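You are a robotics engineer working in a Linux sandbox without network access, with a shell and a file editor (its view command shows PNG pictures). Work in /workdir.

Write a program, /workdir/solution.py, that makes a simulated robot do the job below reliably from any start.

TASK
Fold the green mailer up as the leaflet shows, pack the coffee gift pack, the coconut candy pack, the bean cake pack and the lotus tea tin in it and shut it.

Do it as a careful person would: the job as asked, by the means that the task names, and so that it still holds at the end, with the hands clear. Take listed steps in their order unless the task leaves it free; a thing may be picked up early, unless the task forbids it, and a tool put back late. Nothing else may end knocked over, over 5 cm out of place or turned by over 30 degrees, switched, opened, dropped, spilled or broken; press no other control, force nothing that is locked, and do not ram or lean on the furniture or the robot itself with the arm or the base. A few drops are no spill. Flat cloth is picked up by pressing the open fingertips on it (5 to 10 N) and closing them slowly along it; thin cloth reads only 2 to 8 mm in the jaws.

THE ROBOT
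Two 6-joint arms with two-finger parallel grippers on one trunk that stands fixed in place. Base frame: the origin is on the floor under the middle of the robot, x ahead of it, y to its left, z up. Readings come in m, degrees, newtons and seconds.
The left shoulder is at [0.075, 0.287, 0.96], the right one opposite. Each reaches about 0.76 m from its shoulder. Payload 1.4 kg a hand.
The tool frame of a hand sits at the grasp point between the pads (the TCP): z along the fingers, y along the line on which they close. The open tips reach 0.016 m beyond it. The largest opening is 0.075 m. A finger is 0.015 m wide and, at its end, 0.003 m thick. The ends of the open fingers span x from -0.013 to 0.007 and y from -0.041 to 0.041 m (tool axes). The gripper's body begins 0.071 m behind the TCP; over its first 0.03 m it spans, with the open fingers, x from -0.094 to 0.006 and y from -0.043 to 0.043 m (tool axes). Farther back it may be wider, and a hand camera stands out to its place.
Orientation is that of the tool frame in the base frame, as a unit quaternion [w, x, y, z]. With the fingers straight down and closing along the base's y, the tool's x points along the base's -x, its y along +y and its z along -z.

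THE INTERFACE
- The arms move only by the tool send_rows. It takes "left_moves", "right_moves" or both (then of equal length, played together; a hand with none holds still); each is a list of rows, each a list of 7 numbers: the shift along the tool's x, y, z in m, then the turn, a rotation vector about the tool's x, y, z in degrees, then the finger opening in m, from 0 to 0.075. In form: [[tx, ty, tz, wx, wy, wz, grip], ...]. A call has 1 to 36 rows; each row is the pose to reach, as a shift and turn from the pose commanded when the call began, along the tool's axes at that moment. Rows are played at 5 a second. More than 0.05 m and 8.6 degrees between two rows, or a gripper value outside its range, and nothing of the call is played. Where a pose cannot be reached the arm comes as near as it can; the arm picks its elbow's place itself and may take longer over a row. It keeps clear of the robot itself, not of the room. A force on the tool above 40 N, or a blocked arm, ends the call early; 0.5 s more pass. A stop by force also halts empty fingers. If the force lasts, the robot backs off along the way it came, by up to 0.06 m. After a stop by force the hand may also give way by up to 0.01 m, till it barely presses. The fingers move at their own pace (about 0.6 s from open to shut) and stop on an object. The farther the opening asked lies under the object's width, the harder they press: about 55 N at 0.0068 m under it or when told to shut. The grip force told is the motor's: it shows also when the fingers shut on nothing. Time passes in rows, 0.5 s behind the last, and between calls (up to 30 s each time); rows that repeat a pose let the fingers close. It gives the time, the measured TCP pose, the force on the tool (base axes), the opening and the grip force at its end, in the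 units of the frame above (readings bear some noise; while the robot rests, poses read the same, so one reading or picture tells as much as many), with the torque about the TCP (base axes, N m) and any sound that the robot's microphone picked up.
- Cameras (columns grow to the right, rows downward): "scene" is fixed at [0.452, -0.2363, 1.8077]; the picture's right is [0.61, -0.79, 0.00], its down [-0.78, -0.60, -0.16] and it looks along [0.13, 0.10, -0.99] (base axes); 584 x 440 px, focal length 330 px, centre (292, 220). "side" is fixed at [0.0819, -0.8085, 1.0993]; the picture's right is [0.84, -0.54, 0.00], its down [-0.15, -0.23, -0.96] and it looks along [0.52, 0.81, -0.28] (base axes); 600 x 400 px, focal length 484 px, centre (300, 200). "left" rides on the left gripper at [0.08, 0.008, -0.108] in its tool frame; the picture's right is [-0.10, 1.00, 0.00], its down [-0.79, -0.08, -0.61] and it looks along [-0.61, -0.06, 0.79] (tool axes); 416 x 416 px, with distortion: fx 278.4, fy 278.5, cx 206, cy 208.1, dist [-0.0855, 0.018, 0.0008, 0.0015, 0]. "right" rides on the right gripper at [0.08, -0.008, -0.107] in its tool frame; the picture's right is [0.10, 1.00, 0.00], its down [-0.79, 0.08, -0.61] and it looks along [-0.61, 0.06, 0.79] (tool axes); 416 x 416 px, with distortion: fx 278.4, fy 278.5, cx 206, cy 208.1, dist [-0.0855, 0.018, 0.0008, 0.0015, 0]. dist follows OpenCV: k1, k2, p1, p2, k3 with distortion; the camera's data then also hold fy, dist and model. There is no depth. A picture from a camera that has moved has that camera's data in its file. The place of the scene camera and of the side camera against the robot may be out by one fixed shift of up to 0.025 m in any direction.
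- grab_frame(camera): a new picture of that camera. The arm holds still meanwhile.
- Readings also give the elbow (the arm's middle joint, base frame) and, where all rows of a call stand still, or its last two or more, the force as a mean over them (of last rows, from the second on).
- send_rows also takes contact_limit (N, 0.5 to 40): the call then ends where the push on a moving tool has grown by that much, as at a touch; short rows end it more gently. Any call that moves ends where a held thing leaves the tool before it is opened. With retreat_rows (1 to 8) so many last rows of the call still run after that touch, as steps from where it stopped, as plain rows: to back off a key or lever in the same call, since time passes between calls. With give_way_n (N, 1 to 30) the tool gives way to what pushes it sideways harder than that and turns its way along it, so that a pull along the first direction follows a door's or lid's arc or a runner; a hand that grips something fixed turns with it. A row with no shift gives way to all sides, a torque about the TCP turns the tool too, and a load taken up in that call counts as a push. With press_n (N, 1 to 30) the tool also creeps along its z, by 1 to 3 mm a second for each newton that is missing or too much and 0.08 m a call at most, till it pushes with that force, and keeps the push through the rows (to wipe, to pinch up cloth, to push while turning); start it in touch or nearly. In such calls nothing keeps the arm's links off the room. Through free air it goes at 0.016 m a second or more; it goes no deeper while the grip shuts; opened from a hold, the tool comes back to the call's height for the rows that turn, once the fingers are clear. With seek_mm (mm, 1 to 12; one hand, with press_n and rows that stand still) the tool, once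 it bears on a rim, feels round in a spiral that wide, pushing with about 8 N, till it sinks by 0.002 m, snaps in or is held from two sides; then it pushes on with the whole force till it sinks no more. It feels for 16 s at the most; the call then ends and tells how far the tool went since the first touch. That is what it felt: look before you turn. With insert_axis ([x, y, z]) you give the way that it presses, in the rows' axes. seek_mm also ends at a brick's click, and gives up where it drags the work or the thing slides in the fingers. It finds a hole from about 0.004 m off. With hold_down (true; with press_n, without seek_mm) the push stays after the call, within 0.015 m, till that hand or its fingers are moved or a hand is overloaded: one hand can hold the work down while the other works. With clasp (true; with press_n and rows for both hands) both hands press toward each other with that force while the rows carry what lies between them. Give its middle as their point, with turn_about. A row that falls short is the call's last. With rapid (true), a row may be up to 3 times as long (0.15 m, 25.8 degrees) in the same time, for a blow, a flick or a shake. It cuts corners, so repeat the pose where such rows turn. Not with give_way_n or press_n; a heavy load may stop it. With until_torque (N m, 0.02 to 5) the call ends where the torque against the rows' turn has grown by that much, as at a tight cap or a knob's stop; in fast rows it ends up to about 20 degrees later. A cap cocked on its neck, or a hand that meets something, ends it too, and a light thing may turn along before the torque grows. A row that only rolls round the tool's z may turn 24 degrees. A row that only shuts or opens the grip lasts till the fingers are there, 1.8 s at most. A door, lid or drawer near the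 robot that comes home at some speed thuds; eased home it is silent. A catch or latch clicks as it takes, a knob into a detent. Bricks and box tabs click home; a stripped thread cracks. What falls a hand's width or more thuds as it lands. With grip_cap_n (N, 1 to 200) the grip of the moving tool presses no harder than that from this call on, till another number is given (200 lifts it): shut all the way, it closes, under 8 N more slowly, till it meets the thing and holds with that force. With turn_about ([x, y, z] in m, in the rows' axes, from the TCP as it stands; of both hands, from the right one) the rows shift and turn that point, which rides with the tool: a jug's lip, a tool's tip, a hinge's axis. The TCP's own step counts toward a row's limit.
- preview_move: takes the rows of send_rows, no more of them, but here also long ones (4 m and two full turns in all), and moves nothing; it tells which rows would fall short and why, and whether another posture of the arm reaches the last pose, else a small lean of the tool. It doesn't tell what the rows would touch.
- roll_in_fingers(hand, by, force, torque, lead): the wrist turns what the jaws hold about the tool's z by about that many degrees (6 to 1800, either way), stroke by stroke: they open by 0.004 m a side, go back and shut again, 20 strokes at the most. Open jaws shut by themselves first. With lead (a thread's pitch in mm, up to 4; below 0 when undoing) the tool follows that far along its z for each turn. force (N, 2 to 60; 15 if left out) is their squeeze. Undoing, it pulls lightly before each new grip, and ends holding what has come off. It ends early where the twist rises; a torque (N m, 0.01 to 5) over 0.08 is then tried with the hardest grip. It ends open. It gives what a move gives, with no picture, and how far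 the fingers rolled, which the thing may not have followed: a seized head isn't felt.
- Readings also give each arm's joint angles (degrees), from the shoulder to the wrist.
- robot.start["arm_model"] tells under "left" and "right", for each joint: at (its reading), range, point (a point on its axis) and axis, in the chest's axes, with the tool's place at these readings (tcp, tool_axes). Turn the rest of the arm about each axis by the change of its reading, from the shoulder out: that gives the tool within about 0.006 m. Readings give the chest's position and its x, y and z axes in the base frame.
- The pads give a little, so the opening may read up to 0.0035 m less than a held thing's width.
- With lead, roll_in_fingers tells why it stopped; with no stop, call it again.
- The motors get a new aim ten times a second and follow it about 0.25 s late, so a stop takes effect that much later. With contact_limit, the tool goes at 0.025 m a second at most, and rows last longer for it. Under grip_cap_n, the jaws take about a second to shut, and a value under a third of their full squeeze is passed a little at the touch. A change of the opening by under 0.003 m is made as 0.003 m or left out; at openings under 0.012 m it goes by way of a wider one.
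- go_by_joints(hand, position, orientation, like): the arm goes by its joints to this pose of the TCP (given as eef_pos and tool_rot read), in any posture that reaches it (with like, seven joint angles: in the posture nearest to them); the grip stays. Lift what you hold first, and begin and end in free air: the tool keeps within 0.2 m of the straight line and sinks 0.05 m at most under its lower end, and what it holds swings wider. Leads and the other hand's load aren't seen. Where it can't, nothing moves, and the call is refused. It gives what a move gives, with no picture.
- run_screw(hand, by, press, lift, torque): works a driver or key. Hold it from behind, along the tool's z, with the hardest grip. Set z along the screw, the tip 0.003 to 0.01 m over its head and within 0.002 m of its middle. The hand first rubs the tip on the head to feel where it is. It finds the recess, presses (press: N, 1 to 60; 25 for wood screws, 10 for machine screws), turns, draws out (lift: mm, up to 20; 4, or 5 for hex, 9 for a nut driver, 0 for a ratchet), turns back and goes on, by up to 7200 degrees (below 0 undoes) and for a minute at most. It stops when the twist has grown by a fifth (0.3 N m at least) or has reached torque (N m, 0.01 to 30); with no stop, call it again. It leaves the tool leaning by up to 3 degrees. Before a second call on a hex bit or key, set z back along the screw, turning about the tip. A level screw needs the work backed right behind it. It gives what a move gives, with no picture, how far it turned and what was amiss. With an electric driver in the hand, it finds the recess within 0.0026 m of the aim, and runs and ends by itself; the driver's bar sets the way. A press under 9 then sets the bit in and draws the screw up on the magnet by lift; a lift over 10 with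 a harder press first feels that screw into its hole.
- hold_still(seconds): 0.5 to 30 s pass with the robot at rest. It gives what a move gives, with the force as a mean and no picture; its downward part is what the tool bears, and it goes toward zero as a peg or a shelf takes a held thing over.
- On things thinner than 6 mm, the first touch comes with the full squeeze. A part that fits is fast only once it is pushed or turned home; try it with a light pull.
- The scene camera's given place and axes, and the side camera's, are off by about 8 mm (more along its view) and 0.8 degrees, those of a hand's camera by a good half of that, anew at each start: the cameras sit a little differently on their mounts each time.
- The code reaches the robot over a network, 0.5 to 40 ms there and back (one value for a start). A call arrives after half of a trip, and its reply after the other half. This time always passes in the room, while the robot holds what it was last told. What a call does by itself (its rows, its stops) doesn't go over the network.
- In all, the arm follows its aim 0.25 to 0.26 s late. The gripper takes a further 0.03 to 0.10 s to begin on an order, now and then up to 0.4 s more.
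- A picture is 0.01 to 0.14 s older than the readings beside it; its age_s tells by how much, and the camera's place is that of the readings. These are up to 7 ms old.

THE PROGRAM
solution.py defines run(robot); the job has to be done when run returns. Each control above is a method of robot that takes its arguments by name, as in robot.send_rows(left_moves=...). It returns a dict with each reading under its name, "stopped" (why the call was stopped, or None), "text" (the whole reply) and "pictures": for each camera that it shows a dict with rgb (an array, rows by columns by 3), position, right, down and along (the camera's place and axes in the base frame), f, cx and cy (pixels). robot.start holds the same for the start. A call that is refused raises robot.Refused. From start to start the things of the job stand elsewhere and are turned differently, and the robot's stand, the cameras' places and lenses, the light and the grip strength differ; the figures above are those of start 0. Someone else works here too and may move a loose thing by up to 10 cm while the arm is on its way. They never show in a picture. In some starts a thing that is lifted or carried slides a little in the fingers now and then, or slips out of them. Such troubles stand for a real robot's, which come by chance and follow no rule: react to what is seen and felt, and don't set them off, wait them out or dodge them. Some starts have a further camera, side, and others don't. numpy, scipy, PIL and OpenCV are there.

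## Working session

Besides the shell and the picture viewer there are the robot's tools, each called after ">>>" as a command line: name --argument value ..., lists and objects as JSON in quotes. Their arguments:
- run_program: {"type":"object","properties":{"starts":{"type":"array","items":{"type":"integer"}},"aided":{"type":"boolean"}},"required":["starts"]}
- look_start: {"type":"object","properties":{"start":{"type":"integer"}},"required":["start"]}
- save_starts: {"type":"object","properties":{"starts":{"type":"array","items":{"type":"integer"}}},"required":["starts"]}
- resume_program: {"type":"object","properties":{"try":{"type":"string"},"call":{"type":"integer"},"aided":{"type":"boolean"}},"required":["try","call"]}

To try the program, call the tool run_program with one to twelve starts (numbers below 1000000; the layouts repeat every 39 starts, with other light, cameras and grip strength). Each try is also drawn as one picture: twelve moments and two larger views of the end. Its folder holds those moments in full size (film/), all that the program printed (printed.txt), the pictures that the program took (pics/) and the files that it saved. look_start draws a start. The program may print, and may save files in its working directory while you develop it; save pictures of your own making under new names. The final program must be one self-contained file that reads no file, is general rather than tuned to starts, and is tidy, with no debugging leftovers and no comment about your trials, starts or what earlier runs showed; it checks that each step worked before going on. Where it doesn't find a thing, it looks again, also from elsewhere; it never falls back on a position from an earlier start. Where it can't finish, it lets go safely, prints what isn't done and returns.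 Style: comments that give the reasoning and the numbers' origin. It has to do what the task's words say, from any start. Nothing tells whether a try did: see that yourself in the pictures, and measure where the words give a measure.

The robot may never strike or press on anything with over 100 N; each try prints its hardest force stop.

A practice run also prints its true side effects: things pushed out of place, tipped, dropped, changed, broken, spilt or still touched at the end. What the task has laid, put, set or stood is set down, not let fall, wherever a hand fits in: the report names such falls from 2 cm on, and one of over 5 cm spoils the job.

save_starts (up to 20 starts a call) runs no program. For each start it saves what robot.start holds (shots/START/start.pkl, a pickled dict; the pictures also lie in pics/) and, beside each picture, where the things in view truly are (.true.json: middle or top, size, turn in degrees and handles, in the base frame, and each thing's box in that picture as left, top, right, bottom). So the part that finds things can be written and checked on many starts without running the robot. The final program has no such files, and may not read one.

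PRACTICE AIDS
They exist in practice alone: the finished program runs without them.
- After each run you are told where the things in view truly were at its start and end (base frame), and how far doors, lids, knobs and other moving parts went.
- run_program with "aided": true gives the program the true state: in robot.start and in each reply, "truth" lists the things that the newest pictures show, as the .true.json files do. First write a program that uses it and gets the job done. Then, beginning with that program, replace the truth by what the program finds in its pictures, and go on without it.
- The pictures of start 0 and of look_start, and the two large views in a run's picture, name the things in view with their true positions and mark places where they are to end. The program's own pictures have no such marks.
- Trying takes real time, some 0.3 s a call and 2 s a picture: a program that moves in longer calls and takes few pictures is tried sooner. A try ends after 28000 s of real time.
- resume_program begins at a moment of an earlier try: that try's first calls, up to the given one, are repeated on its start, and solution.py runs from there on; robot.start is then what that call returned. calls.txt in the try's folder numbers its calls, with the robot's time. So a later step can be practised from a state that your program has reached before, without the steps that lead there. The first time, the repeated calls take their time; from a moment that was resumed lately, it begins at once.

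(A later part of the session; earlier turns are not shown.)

```bash
cd /workdir && cat src/a_geo.py src/b_box.py src/c_body.py
```

```text
import math
import re

import cv2
import numpy as np
from scipy.ndimage import map_coordinates
from scipy.optimize import least_squares

# Lengths are in mm and forces in N throughout; only the robot's calls use metres.
TABLE = 720.0
UP = np.array([0.0, 0.0, 1.0])


class Failed(Exception):
    """A step could not be done; the text says what is missing."""


# ---------------------------------------------------------------- geometry

def turn(vector):
    """Rotation matrix of a rotation vector in radians."""
    return cv2.Rodrigues(np.asarray(vector, float))[0]


def turn_vector(R):
    angle = math.acos(min(1.0, max(-1.0, (np.trace(R) - 1) / 2)))
    if angle > 3.0:
        return cv2.Rodrigues(np.ascontiguousarray(R))[0].ravel()
    axis = np.array([R[2, 1] - R[1, 2], R[0, 2] - R[2, 0], R[1, 0] - R[0, 1]])
    return axis * (0.5 if angle < 1e-4 else angle / (2 * math.sin(angle)))


def sin(degrees):
    return math.sin(math.radians(degrees))


def cos(degrees):
    return math.cos(math.radians(degrees))


def rot_x(degrees):
    c, s = cos(degrees), sin(degrees)
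    return np.array([[1, 0, 0], [0, c, -s], [0, s, c]])


def rot_y(degrees):
    c, s = cos(degrees), sin(degrees)
    return np.array([[c, 0, s], [0, 1, 0], [-s, 0, c]])


def rot_z(degrees):
    c, s = cos(degrees), sin(degrees)
    return np.array([[c, -s, 0], [s, c, 0], [0, 0, 1]])


def pose(p=(0, 0, 0), R=np.eye(3)):
    T = np.eye(4)
    T[:3, :3], T[:3, 3] = R, p
    return T


def nudge(six):
    """Pose of a small shift (first three) and turn (last three, radians)."""
    return pose(six[:3], turn(six[3:]))


def inverse(T):
    return pose(-T[:3, :3].T @ T[:3, 3], T[:3, :3].T)


def part_way(a, b, t):
    return pose(a[:3, 3] + t * (b - a)[:3, 3], a[:3, :3] @ turn(t * turn_vector(a[:3, :3].T @ b[:3, :3])))


def apply(T, points):
    return np.asarray(points, float) @ T[:3, :3].T + T[:3, 3]


def on_table(x, y, yaw):
    return pose((x, y, TABLE), rot_z(yaw))


def yaw_of(T):
    return math.degrees(math.atan2(T[1, 0], T[0, 0]))


def unit(v):
    v = np.asarray(v, float)
    return v / (np.linalg.norm(v, axis=-1, keepdims=True) + 1e-12)


def from_quaternion(q):
    w, x, y, z = unit(q)
    return np.array([[1 - 2 * (y * y + z * z), 2 * (x * y - w * z), 2 * (x * z + w * y)],
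                     [2 * (x * y + w * z), 1 - 2 * (x * x + z * z), 2 * (y * z - w * x)],
                     [2 * (x * z - w * y), 2 * (y * z + w * x), 1 - 2 * (x * x + y * y)]])


def to_quaternion(R):
    vector = turn_vector(R)
    half = np.linalg.norm(vector) / 2
    return [math.cos(half), *map(float, math.sin(half) * unit(vector))]


def lean(toward, tilt, yaw):
    """A hand's orientation: turned by yaw about the vertical (0: camera on the near side,
    jaws closing along y), then the fingertips swung by tilt toward the azimuth given."""
    return rot_z(toward) @ rot_y(-tilt) @ rot_z(yaw - toward) @ rot_y(180)


# ---------------------------------------------------------------- the arms
# Both arms are the same chain (figures from robot.start["arm_model"]): a vertical axis, three
# parallel ones, a wrist that swings sideways, and a roll. Angles here are in radians and have
# the same sense for both arms.

SIGN = {'left': 1, 'right': -1}
SHOULDER_Z, SHOULDER_OUT, UPPER_ARM, FOREARM, WRIST = 960.0, 20.0, 264.0, 252.3, 74.0
ELBOW_BEND = math.radians(13.75)
WRIST_TO_TCP = np.array([44.0, 0.0, 166.0])
LIMITS = np.radians([[-145, 145], [-88, 118], [2, 175], [-88, 88], [-88, 88], [-118, 118]])


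def chain(side, q):
    """The tool's pose, and each joint's axis and a point on it."""
    out = np.array([math.cos(q[0]), math.sin(q[0]), 0.0])
    across = np.array([-out[1], out[0], 0.0])
    points = [np.array([60.0, 300.0 * SIGN[side], SHOULDER_Z])]
    pitch = q[1] + q[2] + q[3]
    for length, slope in ((SHOULDER_OUT, math.pi / 2), (UPPER_ARM, q[1]),
                          (FOREARM, q[1] + q[2] - ELBOW_BEND), (WRIST, pitch)):
        points.append(points[-1] + length * (math.sin(slope) * out + math.cos(slope) * UP))
    wrist = rot_z(math.degrees(q[0])) @ rot_y(math.degrees(pitch))
    R = wrist @ rot_x(math.degrees(q[4])) @ rot_z(math.degrees(q[5]))
    axes = np.array([UP, across, across, across, wrist[:, 0], R[:, 2]])
    return pose(points[-1] + R @ WRIST_TO_TCP, R), axes, np.array(points + points[-1:])


def forward(side, q):
    return chain(side, q)[0]


def solve(side, T):
    """Joint angles for a pose, and the room left to the nearest limit in degrees (< 0: none)."""
    R = T[:3, :3]
    x, y, z = T[:3, 3] - R @ WRIST_TO_TCP - (60.0, 300.0 * SIGN[side], SHOULDER_Z)
    azimuth = math.atan2(y, x)
    local = rot_z(-math.degrees(azimuth)) @ R
    pitch = math.atan2(local[0, 2], local[2, 2]) % (2 * math.pi)
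    swing = -math.asin(min(1.0, max(-1.0, local[1, 2])))
    roll = math.atan2(local[1, 0], local[1, 1])
    out = math.hypot(x, y) - SHOULDER_OUT - WRIST * math.sin(pitch)
    high = z - WRIST * math.cos(pitch)
    c = (out * out + high * high - UPPER_ARM ** 2 - FOREARM ** 2) / (2 * UPPER_ARM * FOREARM)
    bend = math.acos(min(1.0, max(-1.0, c)))
    shoulder = math.atan2(out, high) - math.atan2(FOREARM * math.sin(bend),
                                                  UPPER_ARM + FOREARM * math.cos(bend))
    elbow = bend + ELBOW_BEND
    q = np.array([azimuth, shoulder, elbow, pitch - shoulder - elbow, swing, roll])
    room = min((q - LIMITS[:, 0]).min(), (LIMITS[:, 1] - q).min(), 2 * (0.96 - c))
    return q, math.degrees(room)


def torques(side, q, point, force):
    """The joints' torques in N m from the arm's weight, and those that push with this force."""
    T, axes, joints = chain(side, q)
    weight = np.zeros(6)
    for mass, centre, carriers in ((1.2, (joints[1] + joints[2]) / 2, 2), (1.0, (joints[2] + joints[3]) / 2, 3),
                                   (0.45, joints[4], 4), (1.1, apply(T, (-41, 0, -111)), 5)):
        arms = centre - joints[:carriers]
        weight[:carriers] -= 9.81 * mass * (axes[:carriers, 0] * arms[:, 1] - axes[:carriers, 1] * arms[:, 0])
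    return weight / 1000, (axes * np.cross(apply(T, point) - joints, force)).sum(1) / 1000


# ---------------------------------------------------------------- the mailer
# Mailer frame: origin on the table under the middle of the floor, x toward the lid, y to the
# left. The outline and creases were measured on rectified pictures of the flat blank. A crease's
# angle is 0 when flat and 90 in the finished box. The floor's "crease" is its tilt off the table.

CARD = 2.6
WALL_X, EAR_Y, SIDE_Y, LID_X, TUCK_X, WING_Y = 56.5, 100.0, 103.3, 114.1, 224.0, 92.4
TOP_Y, INNER_Y, RIM_Y = 161.3, 168.1, 222.6


def both_halves(half):
    return half + [(x, -y) for x, y in half[::-1] if y]


def make_panels():
    """name: (parent, point on the crease, its axis, outline on the flat blank), parents first."""
    panels = {
        'floor': (None, (WALL_X, 0), (0, 1), both_halves([(-WALL_X, SIDE_Y), (WALL_X, SIDE_Y)])),
        'front': ('floor', (-WALL_X, 0), (0, 1), both_halves([(-LID_X, EAR_Y), (-WALL_X, EAR_Y)])),
        'back': ('floor', (WALL_X, 0), (0, -1), both_halves([(WALL_X, EAR_Y), (LID_X, EAR_Y)])),
        'lid': ('back', (LID_X, 0), (0, -1), both_halves([(LID_X, WING_Y), (TUCK_X, WING_Y)])),
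        'tuck': ('lid', (TUCK_X, 0), (0, -1), both_halves(
            [(TUCK_X, 86.7), (255, 86.7), (265.3, 84), (272.6, 76.7), (275.3, 66.5)]))}
    ear = [(59.5, EAR_Y), (59.5, 148), (62, 150.8), (96.5, 150.8), (109.7, 126), (112, EAR_Y)]
    wing = [(116.5, WING_Y), (117.6, 101.3), (126.6, 114.4), (139.8, 126.3), (160, 140), (200, 140),
            (216.5, WING_Y)]
    for side, s in SIGN.items():
        for name, parent, crease, outline in (
                ('front ear', 'front', EAR_Y, [(-x, y) for x, y in ear]),
                ('back ear', 'back', EAR_Y, ear),
                ('wing', 'lid', WING_Y, wing),
                ('outer', 'floor', SIDE_Y, [(-57.3, SIDE_Y), (-57.3, TOP_Y), (57.3, TOP_Y), (57.3, SIDE_Y)]),
                ('top', side + ' outer', TOP_Y, [(-53.3, TOP_Y), (-53.3, INNER_Y), (53.3, INNER_Y), (53.3, TOP_Y)]),
                ('inner', side + ' top', INNER_Y, [(-53, INNER_Y), (-49.8, RIM_Y), (49.8, RIM_Y), (53, INNER_Y)])):
            panels[f'{side} {name}'] = (parent, (0, s * crease), (s, 0), [(x, s * y) for x, y in outline])
    return panels


PANELS = make_panels()
PANEL_LOW = np.array([np.min(p[3], 0) for p in PANELS.values()])
PANEL_HIGH = np.array([np.max(p[3], 0) for p in PANELS.values()])


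class Mailer:
    """Where the mailer lies and how far each crease is folded, as far as is known."""

    def __init__(self, place, folds=None):
        self.place = place
        self.folds = dict.fromkeys(PANELS, 0.0)
        self.folds.update(folds or {})

    def frames(self):
        """For each panel, the pose that takes a point of the flat blank to where it now is."""
        frames = {}
        for name, fold in self.folds.items():
            parent, point, axis, _ = PANELS[name]
            R = turn(np.array([*axis, 0.0]) * math.radians(fold))
            pivot = np.array([*point, CARD / 2])
            frames[name] = frames.get(parent, self.place) @ pose(pivot - R @ pivot, R)
        return frames


def panel_gaps(frames, points):
    """Distances from points to the rectangles round the panels (frames stacked in PANELS' order)."""
    local = np.einsum('kpi,kij->kpj', points[None] - frames[:, None, :3, 3], frames[:, :3, :3])
    flat = local[..., :2] - np.clip(local[..., :2], PANEL_LOW[:, None], PANEL_HIGH[:, None])
    return np.sqrt((flat ** 2).sum(-1) + (local[..., 2] - CARD / 2) ** 2) - CARD / 2


# ---------------------------------------------------------------- moving

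# Stiffness of the joints in N m / rad, found by pressing on the table. A push is made by
# commanding each joint beyond its place by torque / stiffness.
STIFFNESS = np.array([80.0, 80.0, 80.0, 10.0, 10.0, 10.0])
# An arm counts as blocked when it trails its command by some 100 mm, which limits a push.
MOST_GIVE = 80.0
# Each joint rests this far short of its command (friction; for the first also play in the gear).
LAG = np.radians([0.25, 0.38, 0.27, 0.24, 0.25, 0.22])
PLAY = np.radians([0.13, 0, 0, 0, 0, 0])
# How far the links give under load unseen by the motors, per N m; fitted to hand-camera pictures.
FLEX = np.radians([0.0, 0.05, 0.08, 0.4, 1.0, 0.0])
# The same fit puts the shoulders this far off their nominal place (mm, then radians).
USUAL_SEAT = np.array([3.0, 1.0, -3.0, 0.0, -0.0213, 0.0])
TIP = np.array([0.0, 0.0, 16.0])
OPEN = 75.0
# Balls (x, y, z, radius in the tool frame) that cover the hand; a finger's y counts from its pad.
FINGER_BALLS = np.array([[0, 1, 11, 6], [-3, 2, 0, 8], [-3, 3, -13, 9], [-19, 3, -14, 10], [-7, 7, -32, 13],
                         [-35, 7, -34, 14], [-58, 10, -52, 16], [-10, 10, -52, 16]], float)
HAND_BALLS = np.array([[x, y, -80, 27] for x in (-16, -44, -72) for y in (-22, 22)]
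                      + [[-44, 0, -120, 35], [-44, 0, -166, 35], [88, 0, -122, 20], [50, 0, -125, 14],
                         [15, 0, -125, 14]], float)
# The robot's own deck, seen in the scene camera: it reaches out to here and is this high.
DECK_X, DECK_Z = 170.0, 900.0


def ball_gap(a, b):
    return (np.linalg.norm(a[:, None, :3] - b[None, :, :3], axis=2) - a[:, None, 3] - b[None, :, 3]).min()


class Aim:
    """A wish for one hand: its point `tip` at p, turned to R, pushing with `force`."""

    def __init__(self, p, R, gap, force=(0, 0, 0), tip=TIP):
        self.p, self.R, self.gap = np.array(p, float), R, float(gap)
        self.force, self.tip = np.array(force, float), np.array(tip, float)

    def tool(self):
        return pose(self.p - self.R @ self.tip, self.R)

    def but(self, shift=(0, 0, 0), **changes):
        new = Aim(self.p + shift, self.R, self.gap, self.force, self.tip)
        for name, value in changes.items():
            setattr(new, name, value if name == 'gap' else np.array(value, float))
        return new

    def toward(self, other, t):
        start = apply(self.tool(), other.tip)
        return Aim(start + t * (other.p - start), self.R @ turn(t * turn_vector(self.R.T @ other.R)),
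                   self.gap + t * (other.gap - self.gap), self.force + t * (other.force - self.force), other.tip)


def seat_pose(seat):
    return pose(SHOULDER_Z * UP) @ nudge(seat) @ pose(-SHOULDER_Z * UP)


class Arm:
    """One arm's readings, its last command, and what is known of its errors."""

    def __init__(self, side, reply):
        self.side = side
        self.seat = seat_pose(USUAL_SEAT)
        self.offsets = np.zeros(6)      # true joint angles less the read ones
        self.mount = np.eye(4)          # how the hand's camera sits off its given place
        self.heading = np.zeros(6)      # the way each joint last turned, -1 to 1
        self.note(reply)
        self.gap_command = min(OPEN, self.gap)
        self.aim = Aim((0, 0, 0), np.eye(3), 0)
        self.lose_track()

    def note(self, reply):
        self.read = pose(np.array(reply[self.side + '_eef_pos']) * 1000,
                         from_quaternion(reply[self.side + '_tool_rot']))
        self.q_read = solve(self.side, self.read)[0]
        self.gap = reply[self.side + '_finger_gap'] * 1000

    def lose_track(self):
        """After a call was cut short, the robot's command is only known to be near the reading."""
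        self.command, self.q_motor, self.exact = self.read, self.q_read, False
        self.aim = self.here(self.aim.tip)

    def loaded_joints(self):
        """The read joint angles with the links' give added, but not yet the offsets."""
        weight = torques(self.side, self.q_read, TIP, np.zeros(3))[0]
        return self.q_read + FLEX * (weight - STIFFNESS * (self.q_motor - self.q_read)) - PLAY * self.heading

    def joints(self):
        return self.loaded_joints() + self.offsets

    def tool(self):
        return self.seat @ forward(self.side, self.joints())

    def here(self, tip=TIP):
        T = self.tool()
        return Aim(apply(T, tip), T[:3, :3], self.gap_command, tip=tip)

    def solve(self, aim):
        """True joint angles for an aim, the motors' angles that bring it about, and the room left."""
        q, room = solve(self.side, inverse(self.seat) @ aim.tool())
        weight, push = torques(self.side, q, aim.tip, aim.force)
        give = np.linalg.norm((forward(self.side, q + push / STIFFNESS) - forward(self.side, q))[:3, 3])
        push = push * MOST_GIVE / max(give, MOST_GIVE)
        motor = q - self.offsets - FLEX * (weight - push) + push / STIFFNESS
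        return q, motor, min(room + 3, solve(self.side, forward(self.side, motor))[1])

    def balls(self, q=None, gap=None):
        """Balls that cover the arm from the elbow on."""
        T, axes, joints = chain(self.side, self.joints() if q is None else q)
        finger = FINGER_BALLS + (0, (self.gap if gap is None else gap) / 2, 0, 0)
        hand = np.vstack([finger, finger * (1, -1, 1, 1), HAND_BALLS])
        hand[:, :3] = apply(T, hand[:, :3])
        forearm = [[*(joints[3] + t * (joints[2] - joints[3])), 38] for t in (0, 0.25, 0.5, 0.75, 1)]
        balls = np.vstack([hand, forearm, [*(joints[4] - 55 * axes[4]), 35]])
        balls[:, :3] = apply(self.seat, balls[:, :3])
        return balls

    def track(self, motors, gaps):
        """Rows through these motor angles: split to a row's limits, and ahead by the joints' lag."""
        rows = []
        for motor, gap in zip(motors, gaps):
            start = self.q_motor
            step = inverse(forward(self.side, start)) @ forward(self.side, motor)
            parts = math.ceil(max(np.linalg.norm(step[:3, 3]) / 38, np.linalg.norm(turn_vector(step[:3, :3])) / 0.11,
                                  1e-6))
            self.heading = np.clip(self.heading + (motor - start) / 0.003, -1, 1)
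            rows += [(forward(self.side, start + (motor - start) * (i + 1) / parts + LAG * self.heading), gap)
                     for i in range(parts)]
            self.q_motor = motor
        return rows


class Body:
    """Both arms: turns aims into rows and keeps track of what was commanded."""

    def __init__(self, robot):
        self.robot = robot
        self.arms = {side: Arm(side, robot.start) for side in SIGN}
        self.mailer = None
        self.reply = robot.start
        self.clicks = 0
        self.carrying = False
        self.scene_mount = np.eye(4)
        self.casts = dict.fromkeys(('scene', 'left', 'right'), (0.0, 0.0, 0.0))

    def look(self, camera):
        data = self.robot.grab_frame(camera=camera)['pictures'][camera]
        if camera == 'scene':
            return Picture(data, given_camera(data) @ self.scene_mount, self.casts[camera], (0.5, 0.02))
        arm = self.arms[camera]
        place = arm.tool() @ inverse(arm.read) @ given_camera(data) @ arm.mount
        return Picture(data, place, self.casts[camera], (1.0, 0.25))

    def other(self, side):
        return self.arms['left' if side == 'right' else 'right']

    def note(self, reply):
        self.reply = reply
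        self.clicks += str(reply.get('heard')).count('click')
        for arm in self.arms.values():
            arm.note(reply)

    def play(self, tracks, **options):
        """Plays lists of (pose, gap) commands, one list a hand. False if they were cut short."""
        count = max(map(len, tracks.values()))
        tracks = {side: track + track[-1:] * (count - len(track)) for side, track in tracks.items()}
        restarts = 0
        while any(tracks.values()):
            moves = {}
            for side, track in tracks.items():
                arm = self.arms[side]
                back = inverse(arm.command)
                moves[side + '_moves'] = [
                    [*map(float, (back @ T)[:3, 3] / 1000), *map(float, np.degrees(turn_vector((back @ T)[:3, :3]))),
                     min(max(gap, 0.0), OPEN) / 1000] for T, gap in track[:36]]
                arm.command, arm.gap_command = track[:36][-1]
            self.note(self.robot.send_rows(**moves, **options))
            stop = self.reply['stopped'] or ''
            if 'left the tool' in stop and not self.carrying and restarts < 3:
                # Card that springs from between the fingers counts as a lost load: go on from that row.
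                restarts, row = restarts + 1, int(re.search(r'row (\d+)', stop)[1]) - 1
                for side, arm in self.arms.items():
                    track = tracks.get(side, [(arm.command, arm.gap_command)])
                    goal, gap = track[min(row, len(track) - 1)]
                    arm.command, arm.exact = arm.read, False
                    tracks[side] = [(part_way(arm.read, goal, t), gap) for t in (0.33, 0.67, 1)] + track[row + 1:]
                count = max(map(len, tracks.values()))
                tracks = {side: track + track[-1:] * (count - len(track)) for side, track in tracks.items()}
            elif stop or any('out of reach' in key for key in self.reply):
                for side in tracks:
                    self.arms[side].lose_track()
                return False
            else:
                tracks = {side: track[36:] for side, track in tracks.items()}
        return True

    def move(self, step=20.0, swing=7.0, rest=0, options=None, **ways):
        """Moves the hands in straight lines through their aims, by `step` mm or `swing` degrees a row."""
        plans = {}
        for side, way in ways.items():
            arm, aims = self.arms[side], []
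            for goal in way:
                start = aims[-1] if aims else arm.aim
                count = math.ceil(max(np.linalg.norm(goal.p - apply(start.tool(), goal.tip)) / step,
                                      math.degrees(np.linalg.norm(turn_vector(start.R.T @ goal.R))) / swing,
                                      np.linalg.norm(goal.force - start.force) / 8, 1e-6) - 1e-7)
                aims += [start.toward(goal, (i + 1) / count) for i in range(count)]
            _, motors, rooms = zip(*map(arm.solve, aims))
            if min(rooms) < 0:
                raise Failed(f'the {side} hand cannot reach where it is needed')
            plans[side] = motors, aims
        return self.follow(plans, rest, options or {})

    def follow(self, plans, rest, options):
        tracks = {}
        for side, (motors, aims) in plans.items():
            rows = self.arms[side].track(motors, [aim.gap for aim in aims])
            tracks[side] = rows + rows[-1:] * rest
            self.arms[side].aim = aims[-1]
        return self.play(tracks, **options)

    def clearance(self, side, q, gap, frames, others):
        """How far an arm at these true joint angles stays from everything it should not touch."""
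        mine = self.arms[side].balls(q, gap)
        centres, radii = mine[:, :3], mine[:, 3]
        deck = np.hypot(np.maximum(centres[:, 0] - DECK_X, 0), np.maximum(centres[:, 2] - DECK_Z, 0))
        gaps = [(centres[:, 2] - radii).min() - TABLE - 10, (deck - radii).min(), ball_gap(mine, others) - 15]
        if frames is not None:
            gaps.append((panel_gaps(frames, centres) - radii).min())
        return min(gaps)

    def route(self, side, goal, gap):
        """True joint angles that lead to the goal through free air, by way of random higher
        postures if the direct way is barred. Near both ends only their own clearance is asked."""
        start = self.arms[side].joints()
        frames = self.mailer and np.array(list(self.mailer.frames().values()))
        others = self.other(side).balls()
        ends = [(q, self.clearance(side, q, gap, frames, others)) for q in (start, goal)]

        def free(a, b):
            for t in np.linspace(0, 1, 2 + int(np.abs(b - a).max() / 0.04))[1:]:
                q = a + t * (b - a)
                wanted = min([25.0] + [room - 2 + 25 * np.abs(q - end).max() for end, room in ends])
                if self.clearance(side, q, gap, frames, others) < wanted:
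                    return False
            return True

        if free(start, goal):
            return []
        random = np.random.default_rng(0)
        for attempt in range(400):
            spread = 0.1 + attempt / 400
            stops = []
            for t in ((0.5,), (0.1, 0.9))[attempt % 2]:
                lift = random.uniform(0, spread)
                q = start + (t + random.normal(0, 0.15)) * (goal - start) + random.normal(0, spread / 3, 6)
                stops.append(np.clip(q + lift * np.array([0, -1, 0, 1, 0, 0]), LIMITS[:, 0] + 0.1, LIMITS[:, 1] - 0.1))
            if all(free(a, b) for a, b in zip([start] + stops, stops + [goal])):
                return stops
        raise Failed(f'the {side} hand finds no free way')

    def travel(self, rest=0, **goals):
        """Takes hands through free air to their aims, by the joints."""
        plans = {}
        for side, aim in goals.items():
            arm = self.arms[side]
            q, motor, room = arm.solve(aim)
            if room < 0:
                raise Failed(f'the {side} hand cannot reach where it is needed')
            stops = [arm.q_motor] + [stop + motor - q for stop in self.route(side, q, aim.gap)] + [motor]
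            motors = [a + t * (b - a) for a, b in zip(stops, stops[1:])
                      for t in np.linspace(0, 1, 2 + int(np.abs(b - a).max() / 0.35))[1:]]
            plans[side] = motors, [aim] * len(motors)
        if not self.follow(plans, rest, {}):
            return False
        for side in goals:
            arm = self.arms[side]
            if not arm.exact:   # rows are relative; only this call takes a pose as it is
                self.note(self.robot.go_by_joints(hand=side, position=list(map(float, arm.command[:3, 3] / 1000)),
                                                  orientation=to_quaternion(arm.command[:3, :3])))
                arm.exact = True
        return True
```

```bash
cd /workdir && cat src/d_see.py src/e_cal.py
```

```text
# ---------------------------------------------------------------- seeing the mailer

def given_camera(data):
    U, _, V = np.linalg.svd(np.column_stack([data['right'], data['down'], data['along']]))
    return pose(np.array(data['position']) * 1000, U @ V)


class Picture:
    def __init__(self, data, camera, cast=(0.0, 0.0, 0.0), slack=(0.0, 0.0)):
        self.camera, self.slack = camera, slack
        self.rgb = data['rgb']
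        self.focal = np.array([data['f'], data.get('fy', data['f'])])
        self.centre = np.array([data['cx'], data['cy']])
        self.dist = np.array(data.get('dist', np.zeros(5)), float)
        # Ratios of colours do not change in shadow, and a colour cast only shifts their logarithms.
        # Measured log(G/R): card 0.41, table -0.22; log(G/B): 0.28 for both; the grey arms have 0.
        self.logs = np.log(cv2.GaussianBlur(self.rgb.astype(np.float32), (0, 0), 0.6) + 8) - np.float32(cast)
        self.green = self.logs[..., 1] - self.logs[..., 0]
        self.yellow = self.logs[..., 1] - self.logs[..., 2]
        card = (self.green > 0.22) & (self.yellow > 0.08) & (self.logs[..., 1] > 3.5)
        table = (self.green < -0.06) & (self.yellow > 0.12) & (self.logs[..., 1] > 3.7)
        self.evidence = card.astype(np.float32) - table

    def colour_cast(self):
        """What this camera adds to the logarithms of R, G and B, judged by the card's colour."""
        inside = cv2.erode((self.evidence > 0).astype(np.uint8), np.ones((15, 15))) > 0
        return np.array([0.41 - np.median(self.green[inside]), 0.0, 0.28 - np.median(self.yellow[inside])])

    def project(self, points, camera=None):
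        local = apply(inverse(self.camera if camera is None else camera), points)
        x, y = (local[..., i] / np.maximum(local[..., 2], 5.0) for i in (0, 1))
        k1, k2, p1, p2, k3 = self.dist
        r = np.minimum(x * x + y * y, 2.0)
        gain = 1 + r * (k1 + r * (k2 + r * k3))
        x, y = np.clip(x, -9, 9), np.clip(y, -9, 9)
        bent = np.stack([x * gain + 2 * p1 * x * y + p2 * (r + 2 * x * x),
                         y * gain + p1 * (r + 2 * y * y) + 2 * p2 * x * y], -1)
        return self.centre + self.focal * bent

    def silhouette(self, mailer, camera=None):
        mask = np.zeros(self.green.shape, np.uint8)
        for name, frame in mailer.frames().items():
            outline = self.project(apply(frame, OUTLINES[name]), camera)
            cv2.fillPoly(mask, [np.round(outline * 8).astype(np.int32)], 1, shift=3)
        return mask


def outline_points(corners, spacing):
    """Points along a closed outline, and the direction of the outline at each."""
    points, ways = [], []
    for a, b in zip(corners, corners[1:] + corners[:1]):
        a, b = np.array([*a, 0.0]), np.array([*b, 0.0])
        count = max(1, round(np.linalg.norm(b - a) / spacing))
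        points += [a + (b - a) * i / count for i in range(count)]
        ways += [(b - a) / count] * count
    return np.array(points), np.array(ways)


OUTLINES = {name: outline_points(panel[3], 15)[0] + (0, 0, CARD / 2) for name, panel in PANELS.items()}
EDGES = {name: outline_points(panel[3], 4) for name, panel in PANELS.items()}


def search(picture, mailer, reach, turns):
    """The place within `reach` and among these turns where the mailer's shape covers most card
    and least table. Picture and shape are both laid flat on the table, 3 mm a cell."""
    cell, margin = 3.0, round(reach / 3.0)
    steps = cell * np.arange(-105 - margin, 106 + margin)
    grid = np.stack([*np.meshgrid(steps, steps, indexing='ij'), np.zeros((len(steps),) * 2)], -1)
    grid += mailer.place[:3, 3]
    pixels = picture.project(grid).astype(np.float32)
    pixels[apply(inverse(picture.camera), grid)[..., 2] < 20] = -9
    seen = cv2.remap(picture.evidence, pixels[..., 0], pixels[..., 1], cv2.INTER_LINEAR)
    flat = max(map(abs, mailer.folds.values())) < 10
    inner = np.ascontiguousarray(pixels[margin:-margin, margin:-margin])
    best = (-np.inf, None)
    for angle in turns:
        turned = Mailer(mailer.place @ pose(R=rot_z(angle)), mailer.folds)
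        if flat:    # drawn from above, so that parts outside the picture are there too
            shape = np.zeros(inner.shape[:2], np.float32)
            for name, frame in turned.frames().items():
                corners = (apply(frame, OUTLINES[name]) - mailer.place[:3, 3])[:, 1::-1] / cell + 105
                cv2.fillPoly(shape, [np.round(corners * 8).astype(np.int32)], 1.0, shift=3)
        else:
            shape = cv2.remap(picture.silhouette(turned).astype(np.float32), inner[..., 0], inner[..., 1],
                              cv2.INTER_LINEAR)
        scores = cv2.matchTemplate(seen, shape, cv2.TM_CCORR)
        at = np.array(np.unravel_index(scores.argmax(), scores.shape))
        if scores.max() > best[0]:
            best = (scores.max(), pose([*(cell * (at - margin)), 0]) @ turned.place)
    return Mailer(best[1], mailer.folds)


class Fit:
    """Fits the mailer's outline to the borders between card and table in some pictures.

    The spreads say what may change and by about how much: the mailer's place (mm, degrees), creases
    by name (degrees), and each picture's camera (its `slack`). `pixels`: how far off it may start."""

    def __init__(self, pictures, mailer, place=(0, 0), folds=None, pixels=8):
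        self.pictures, self.start, self.names = pictures, mailer, list(folds or {})
        self.spread = np.array([place[0], place[0], place[1]] + [folds[name] for name in self.names]
                               + [v for p in pictures for v in [p.slack[0]] * 3 + [math.radians(p.slack[1])] * 3], float)
        x = np.zeros(len(self.spread))      # in units of the spreads
        for reach in (pixels, pixels, 0.6 * pixels + 1, 0.3 * pixels + 2, 3, 3):
            cameras, mailer = self.state(x)
            samples, normals, misses, denied = zip(*[borders(p, c, mailer, reach) for p, c in zip(pictures, cameras)])
            normals, misses, at = np.vstack(normals), np.concatenate(misses), self.locate(x, samples)
            slopes = np.column_stack([((self.locate(x + 1e-3 * e, samples) - at) * normals).sum(1) / 1e-3
                                      for e in np.eye(len(x))])
            step = np.zeros(len(x))
            for _ in range(8):
                # Neighbouring samples share their errors, so each counts as if 1.5 pixels uncertain.
                weights = 1 / (1 + ((misses - slopes @ step) / max(0.6, reach / 4)) ** 2) / 1.5 ** 2
                known = slopes.T @ (slopes * weights[:, None]) + np.eye(len(x))
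                step = np.linalg.solve(known, slopes.T @ (weights * misses) - x)
            x += step
        self.cameras, self.mailer = self.state(x)
        self.covariance = np.linalg.inv(known) * np.outer(self.spread, self.spread)
        self.doubt = dict(zip(['x', 'y', 'yaw'] + self.names, np.sqrt(np.diag(self.covariance))))
        self.matched, self.denied = int((np.abs(misses - slopes @ step) < 1.2).sum()), sum(denied)

    def state(self, x):
        x, folds = x * self.spread, dict(self.start.folds)
        for name, change in zip(self.names, x[3:]):
            folds[name] += change
        cameras = [p.camera @ nudge(v) for p, v in zip(self.pictures, x[3 + len(self.names):].reshape(-1, 6))]
        return cameras, Mailer(self.start.place @ pose((x[0], x[1], 0), rot_z(x[2])), folds)

    def locate(self, x, samples):
        cameras, mailer = self.state(x)
        frames = np.array(list(mailer.frames().values()))
        return np.vstack([p.project(on_panels(frames, *s), c) for p, c, s in zip(self.pictures, cameras, samples)])


def on_panels(frames, panels, points):
    return np.einsum('nij,nj->ni', frames[panels, :3, :3], points) + frames[panels, :3, 3]


def borders(picture, camera, mailer, reach):
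    """Outline points that stand against the table, their outward normals in the picture, and
    how many pixels farther out the card really ends."""
    frames, panels, points, ways = np.array(list(mailer.frames().values())), [], [], []
    unsure = np.zeros(picture.green.shape, np.uint8)
    for index, (name, frame) in enumerate(zip(PANELS, frames)):
        # The cut edges are brown: the green ends where the face turned to the camera does.
        height = CARD * (apply(inverse(frame), camera[:3, 3])[2] > CARD / 2)
        edge = EDGES[name][0] + EDGES[name][1] / 2 + (0, 0, height)
        before = apply(inverse(camera) @ frame, edge)[:, 2] > 30
        panels += [index] * before.sum()
        points.append(edge[before])
        ways.append(EDGES[name][1][before])
        # A wall seen from outside as a mere sliver is lost beside its cut edge, which is as brown as the table.
        corners = np.float32(picture.project(apply(frame, OUTLINES[name]), camera))
        if name in ('front', 'back', 'lid', 'tuck') and not height and min(cv2.minAreaRect(corners)[1]) < 4.5:
            cv2.polylines(unsure, [np.int32(corners)], True, 1, 5)
    panels, points = np.array(panels, int), np.vstack(points)
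    at = picture.project(on_panels(frames, panels, points), camera)
    along = unit(picture.project(on_panels(frames, panels, points + np.vstack(ways) / 10), camera) - at)
    normals = np.column_stack([along[:, 1], -along[:, 0]])

    def read(image, offsets, order):
        spots = at[:, None] + np.asarray(offsets, float)[None, :, None] * normals[:, None]
        return map_coordinates(image, [spots[..., 1], spots[..., 0]], order=order, output=float)

    covered = read(picture.silhouette(mailer, camera), (-4, -2.2, 2.2, 4), 0)
    outward = covered[:, 1] - covered[:, 2]
    normals *= outward[:, None]
    free = np.where(outward > 0, covered[:, 3], covered[:, 0]) == 0
    free &= read(unsure, (0,), 0)[:, 0] == 0
    keep = (outward != 0) & free & ((at > 3) & (at < np.array(picture.green.shape[::-1]) - 4)).all(1)
    panels, points, at, normals = panels[keep], points[keep], at[keep], normals[keep]

    offsets = np.arange(-round(reach) - 3.5, round(reach) + 3.6, 0.5)
    green, kind = read(picture.green, offsets, 1), read(picture.evidence, offsets, 1)
    drop = green[:, 5:-9] - green[:, 9:-5]
    drop *= (np.maximum(kind[:, 1:-13], kind[:, 3:-11]) > 0.5) & (np.minimum(kind[:, 11:-3], kind[:, 14:]) < -0.5)
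    rows = np.arange(len(at))
    best = np.clip((drop * (1 - 0.3 * np.abs(offsets[7:-7]) / reach)).argmax(1), 1, drop.shape[1] - 2)
    a, b, c = (drop[rows, best + i] for i in (-1, 0, 1))
    misses = offsets[best + 7] + 0.5 * np.clip(0.5 * (a - c) / np.minimum(a - 2 * b + c, -1e-6), -1, 1)
    found = b > 0.15
    # Where the same colour lies on both sides, the picture denies that an edge is here.
    middle = len(offsets) // 2
    denied = int((~found & (kind[:, middle - 5] * kind[:, middle + 5] > 0.5)).sum())
    return (panels[found], points[found]), normals[found], misses[found], denied


# ---------------------------------------------------------------- calibration on the flat blank

def parking(side):
    """Out of the scene camera's way, and still over the work table."""
    s = SIGN[side]
    return Aim((250, s * 470, 950), lean(s * 45, 10, s * 35), OPEN)


def park(body, *sides):
    for _ in range(3):
        if body.travel(**{side: parking(side) for side in sides or SIGN}):
            return
    raise Failed('the hands cannot get clear of the work')


def agrees(fit, least):
    return fit.matched >= least and fit.denied <= 0.15 * fit.matched


def apart(a, b):
    """How far the blank's ends are from each other in two places."""
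    ends = [(250, 0, 0), (0, 220, 0), (0, -220, 0)]
    return np.linalg.norm(apply(a, ends) - apply(b, ends), axis=1).max()


def find_blank(body):
    """The flat blank as the scene camera shows it, searched for over the whole work area."""
    for _ in range(3):
        picture = body.look('scene')
        guess = search(picture, Mailer(on_table(380, -40, 0)), 240, range(-88, 89, 4))
        picture.slack = (12, 0.8)
        fit = Fit([picture], guess, place=(30, 6))
        if agrees(fit, 150):
            return picture, fit
    raise Failed('the flat mailer is not to be seen')


# Views for the left hand (mirrored for the right): lean toward, tilt, yaw, the fingertips' height,
# and the spot on the blank to look at. They turn every joint both ways.
VIEWS = [(-30, 15, -30, 190, 40, 20), (-40, 45, -40, 120, 80, 0), (-100, 45, -100, 110, 20, -30),
         (-110, 35, -10, 90, 0, -40), (-30, 15, 60, 100, 20, 20), (30, 35, 50, 110, 60, 60),
         (10, 45, -20, 80, 90, 30), (20, 25, -90, 100, 30, 0), (-60, 15, -130, 100, 0, 0),
         (-70, 10, -50, 70, -20, 50), (-60, 50, 20, 110, 60, -20), (0, 20, 0, 130, -20, 0)]


def sight_blank(body, side):
    """Pictures of the blank from many postures; for each, where the camera truly was."""
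    s, arm, blank, sightings = SIGN[side], body.arms[side], body.mailer, []
    for toward, tilt, yaw, height, x, y in VIEWS:
        R = lean(s * toward, tilt, s * yaw)
        # The upper half of the picture is free of the fingers; this is the ray through its middle.
        eye, ray = R @ (80, 0, -124), R @ (-0.33, 0, 1.0)
        for nearer in (0, 40, 80, 120, -40):
            spot = apply(blank.place, (x, s * y, 0)) + nearer * np.array([-0.6, 0.8 * s, 0])
            aim = Aim(spot + ray * (height + eye[2]) / ray[2] - eye, R, 0)
            q, _, room = arm.solve(aim)
            if room > 3 and body.clearance(side, q, 0, None, body.other(side).balls()) > 35:
                break
        else:
            continue
        if len(sightings) == 9 or not body.travel(rest=1, **{side: aim}):
            continue
        picture = body.look(side)
        if not sightings and (picture.evidence > 0).mean() > 0.1:
            body.casts[side] = body.casts[side] + picture.colour_cast()
        given = inverse(arm.tool()) @ picture.camera @ inverse(arm.mount)
        picture.camera = blank.place @ inverse(search(picture, blank, 70, range(-10, 11, 2)).place) @ picture.camera
        picture.slack = (30, 6)
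        for pixels in (14, 5):
            fit = Fit([picture], blank, pixels=pixels)
            picture.camera = fit.cameras[0]
        if agrees(fit, 70):
            sightings.append((arm.loaded_joints(), given, inverse(blank.place) @ picture.camera, fit.covariance[3:, 3:]))
    return sightings


def fit_arms(place, sightings):
    """Each arm's joint offsets, camera mount and seat, and the blank's place, that explain the
    sightings. The spreads are those met in practice."""
    spread = np.concatenate([np.radians([1.2, 0.6, 0.7, 2.5, 1, 2.5]), [3, 3, 5], np.radians([0.35] * 3),
                             [4, 2.5, 1.5], np.radians([0.2, 0.3, 0.05])])
    spread = np.concatenate([spread, spread, [40, 40, 3]])
    scatter = np.diag([0.5] * 3 + [0.002] * 3) ** 2
    weights = {side: [np.linalg.inv(np.linalg.cholesky(one[3] + scatter)) for one in sightings[side]] for side in SIGN}

    def unpack(x):
        x = x * spread
        arms = {side: (v[:6], nudge(v[6:12]), seat_pose(USUAL_SEAT + v[12:])) for side, v in zip(SIGN, (x[:18], x[18:36]))}
        return arms, place @ pose((x[36], x[37], 0), rot_z(x[38]))

    def misfits(x):
        arms, blank = unpack(x)
        out = []
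        for side, (offsets, mount, seat) in arms.items():
            for (q, given, seen, _), weight in zip(sightings[side], weights[side]):
                error = inverse(blank @ seen) @ seat @ forward(side, q + offsets) @ given @ mount
                error = weight @ np.concatenate([error[:3, 3], turn_vector(error[:3, :3])])
                out.append(error / (1 + error @ error / 25) ** 0.25)
        return np.concatenate(out + [x])

    result = least_squares(misfits, np.zeros(39), method='lm', xtol=1e-4, ftol=1e-4)
    return (*unpack(result.x), 2 * result.cost / sum(map(len, sightings.values())))


def calibrate(body):
    """The readings are some degrees off. The blank's outline is known, so pictures of it tell
    where the hands truly are; the scene camera is then fitted to the same blank."""
    park(body)
    picture, before = find_blank(body)
    body.casts['scene'] = picture.colour_cast()
    for _ in range(3):
        body.mailer = Mailer(before.mailer.place)
        sightings = {}
        for side in SIGN:
            sightings[side] = sight_blank(body, side)
            park(body, side)
        picture, after = find_blank(body)
        # It is no yardstick if someone moved it meanwhile.
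        still = apart(after.mailer.place, before.mailer.place) < 4
        before = after
        if still and min(map(len, sightings.values())) >= 5:
            break
    else:
        raise Failed('the hand cameras get no good view of the mailer')
    arms, place, misfit = fit_arms(body.mailer.place, sightings)
    log('calibrated', {k: len(v) for k, v in sightings.items()}, round(misfit, 1))
    for side, arm in body.arms.items():
        arm.offsets, arm.mount, arm.seat = arms[side]
        arm.aim = arm.here()
    body.mailer = Mailer(place)
    given = picture.camera
    picture.camera = place @ inverse(after.mailer.place) @ after.cameras[0]
    body.scene_mount = inverse(given) @ Fit([picture], body.mailer, pixels=4).cameras[0]
```

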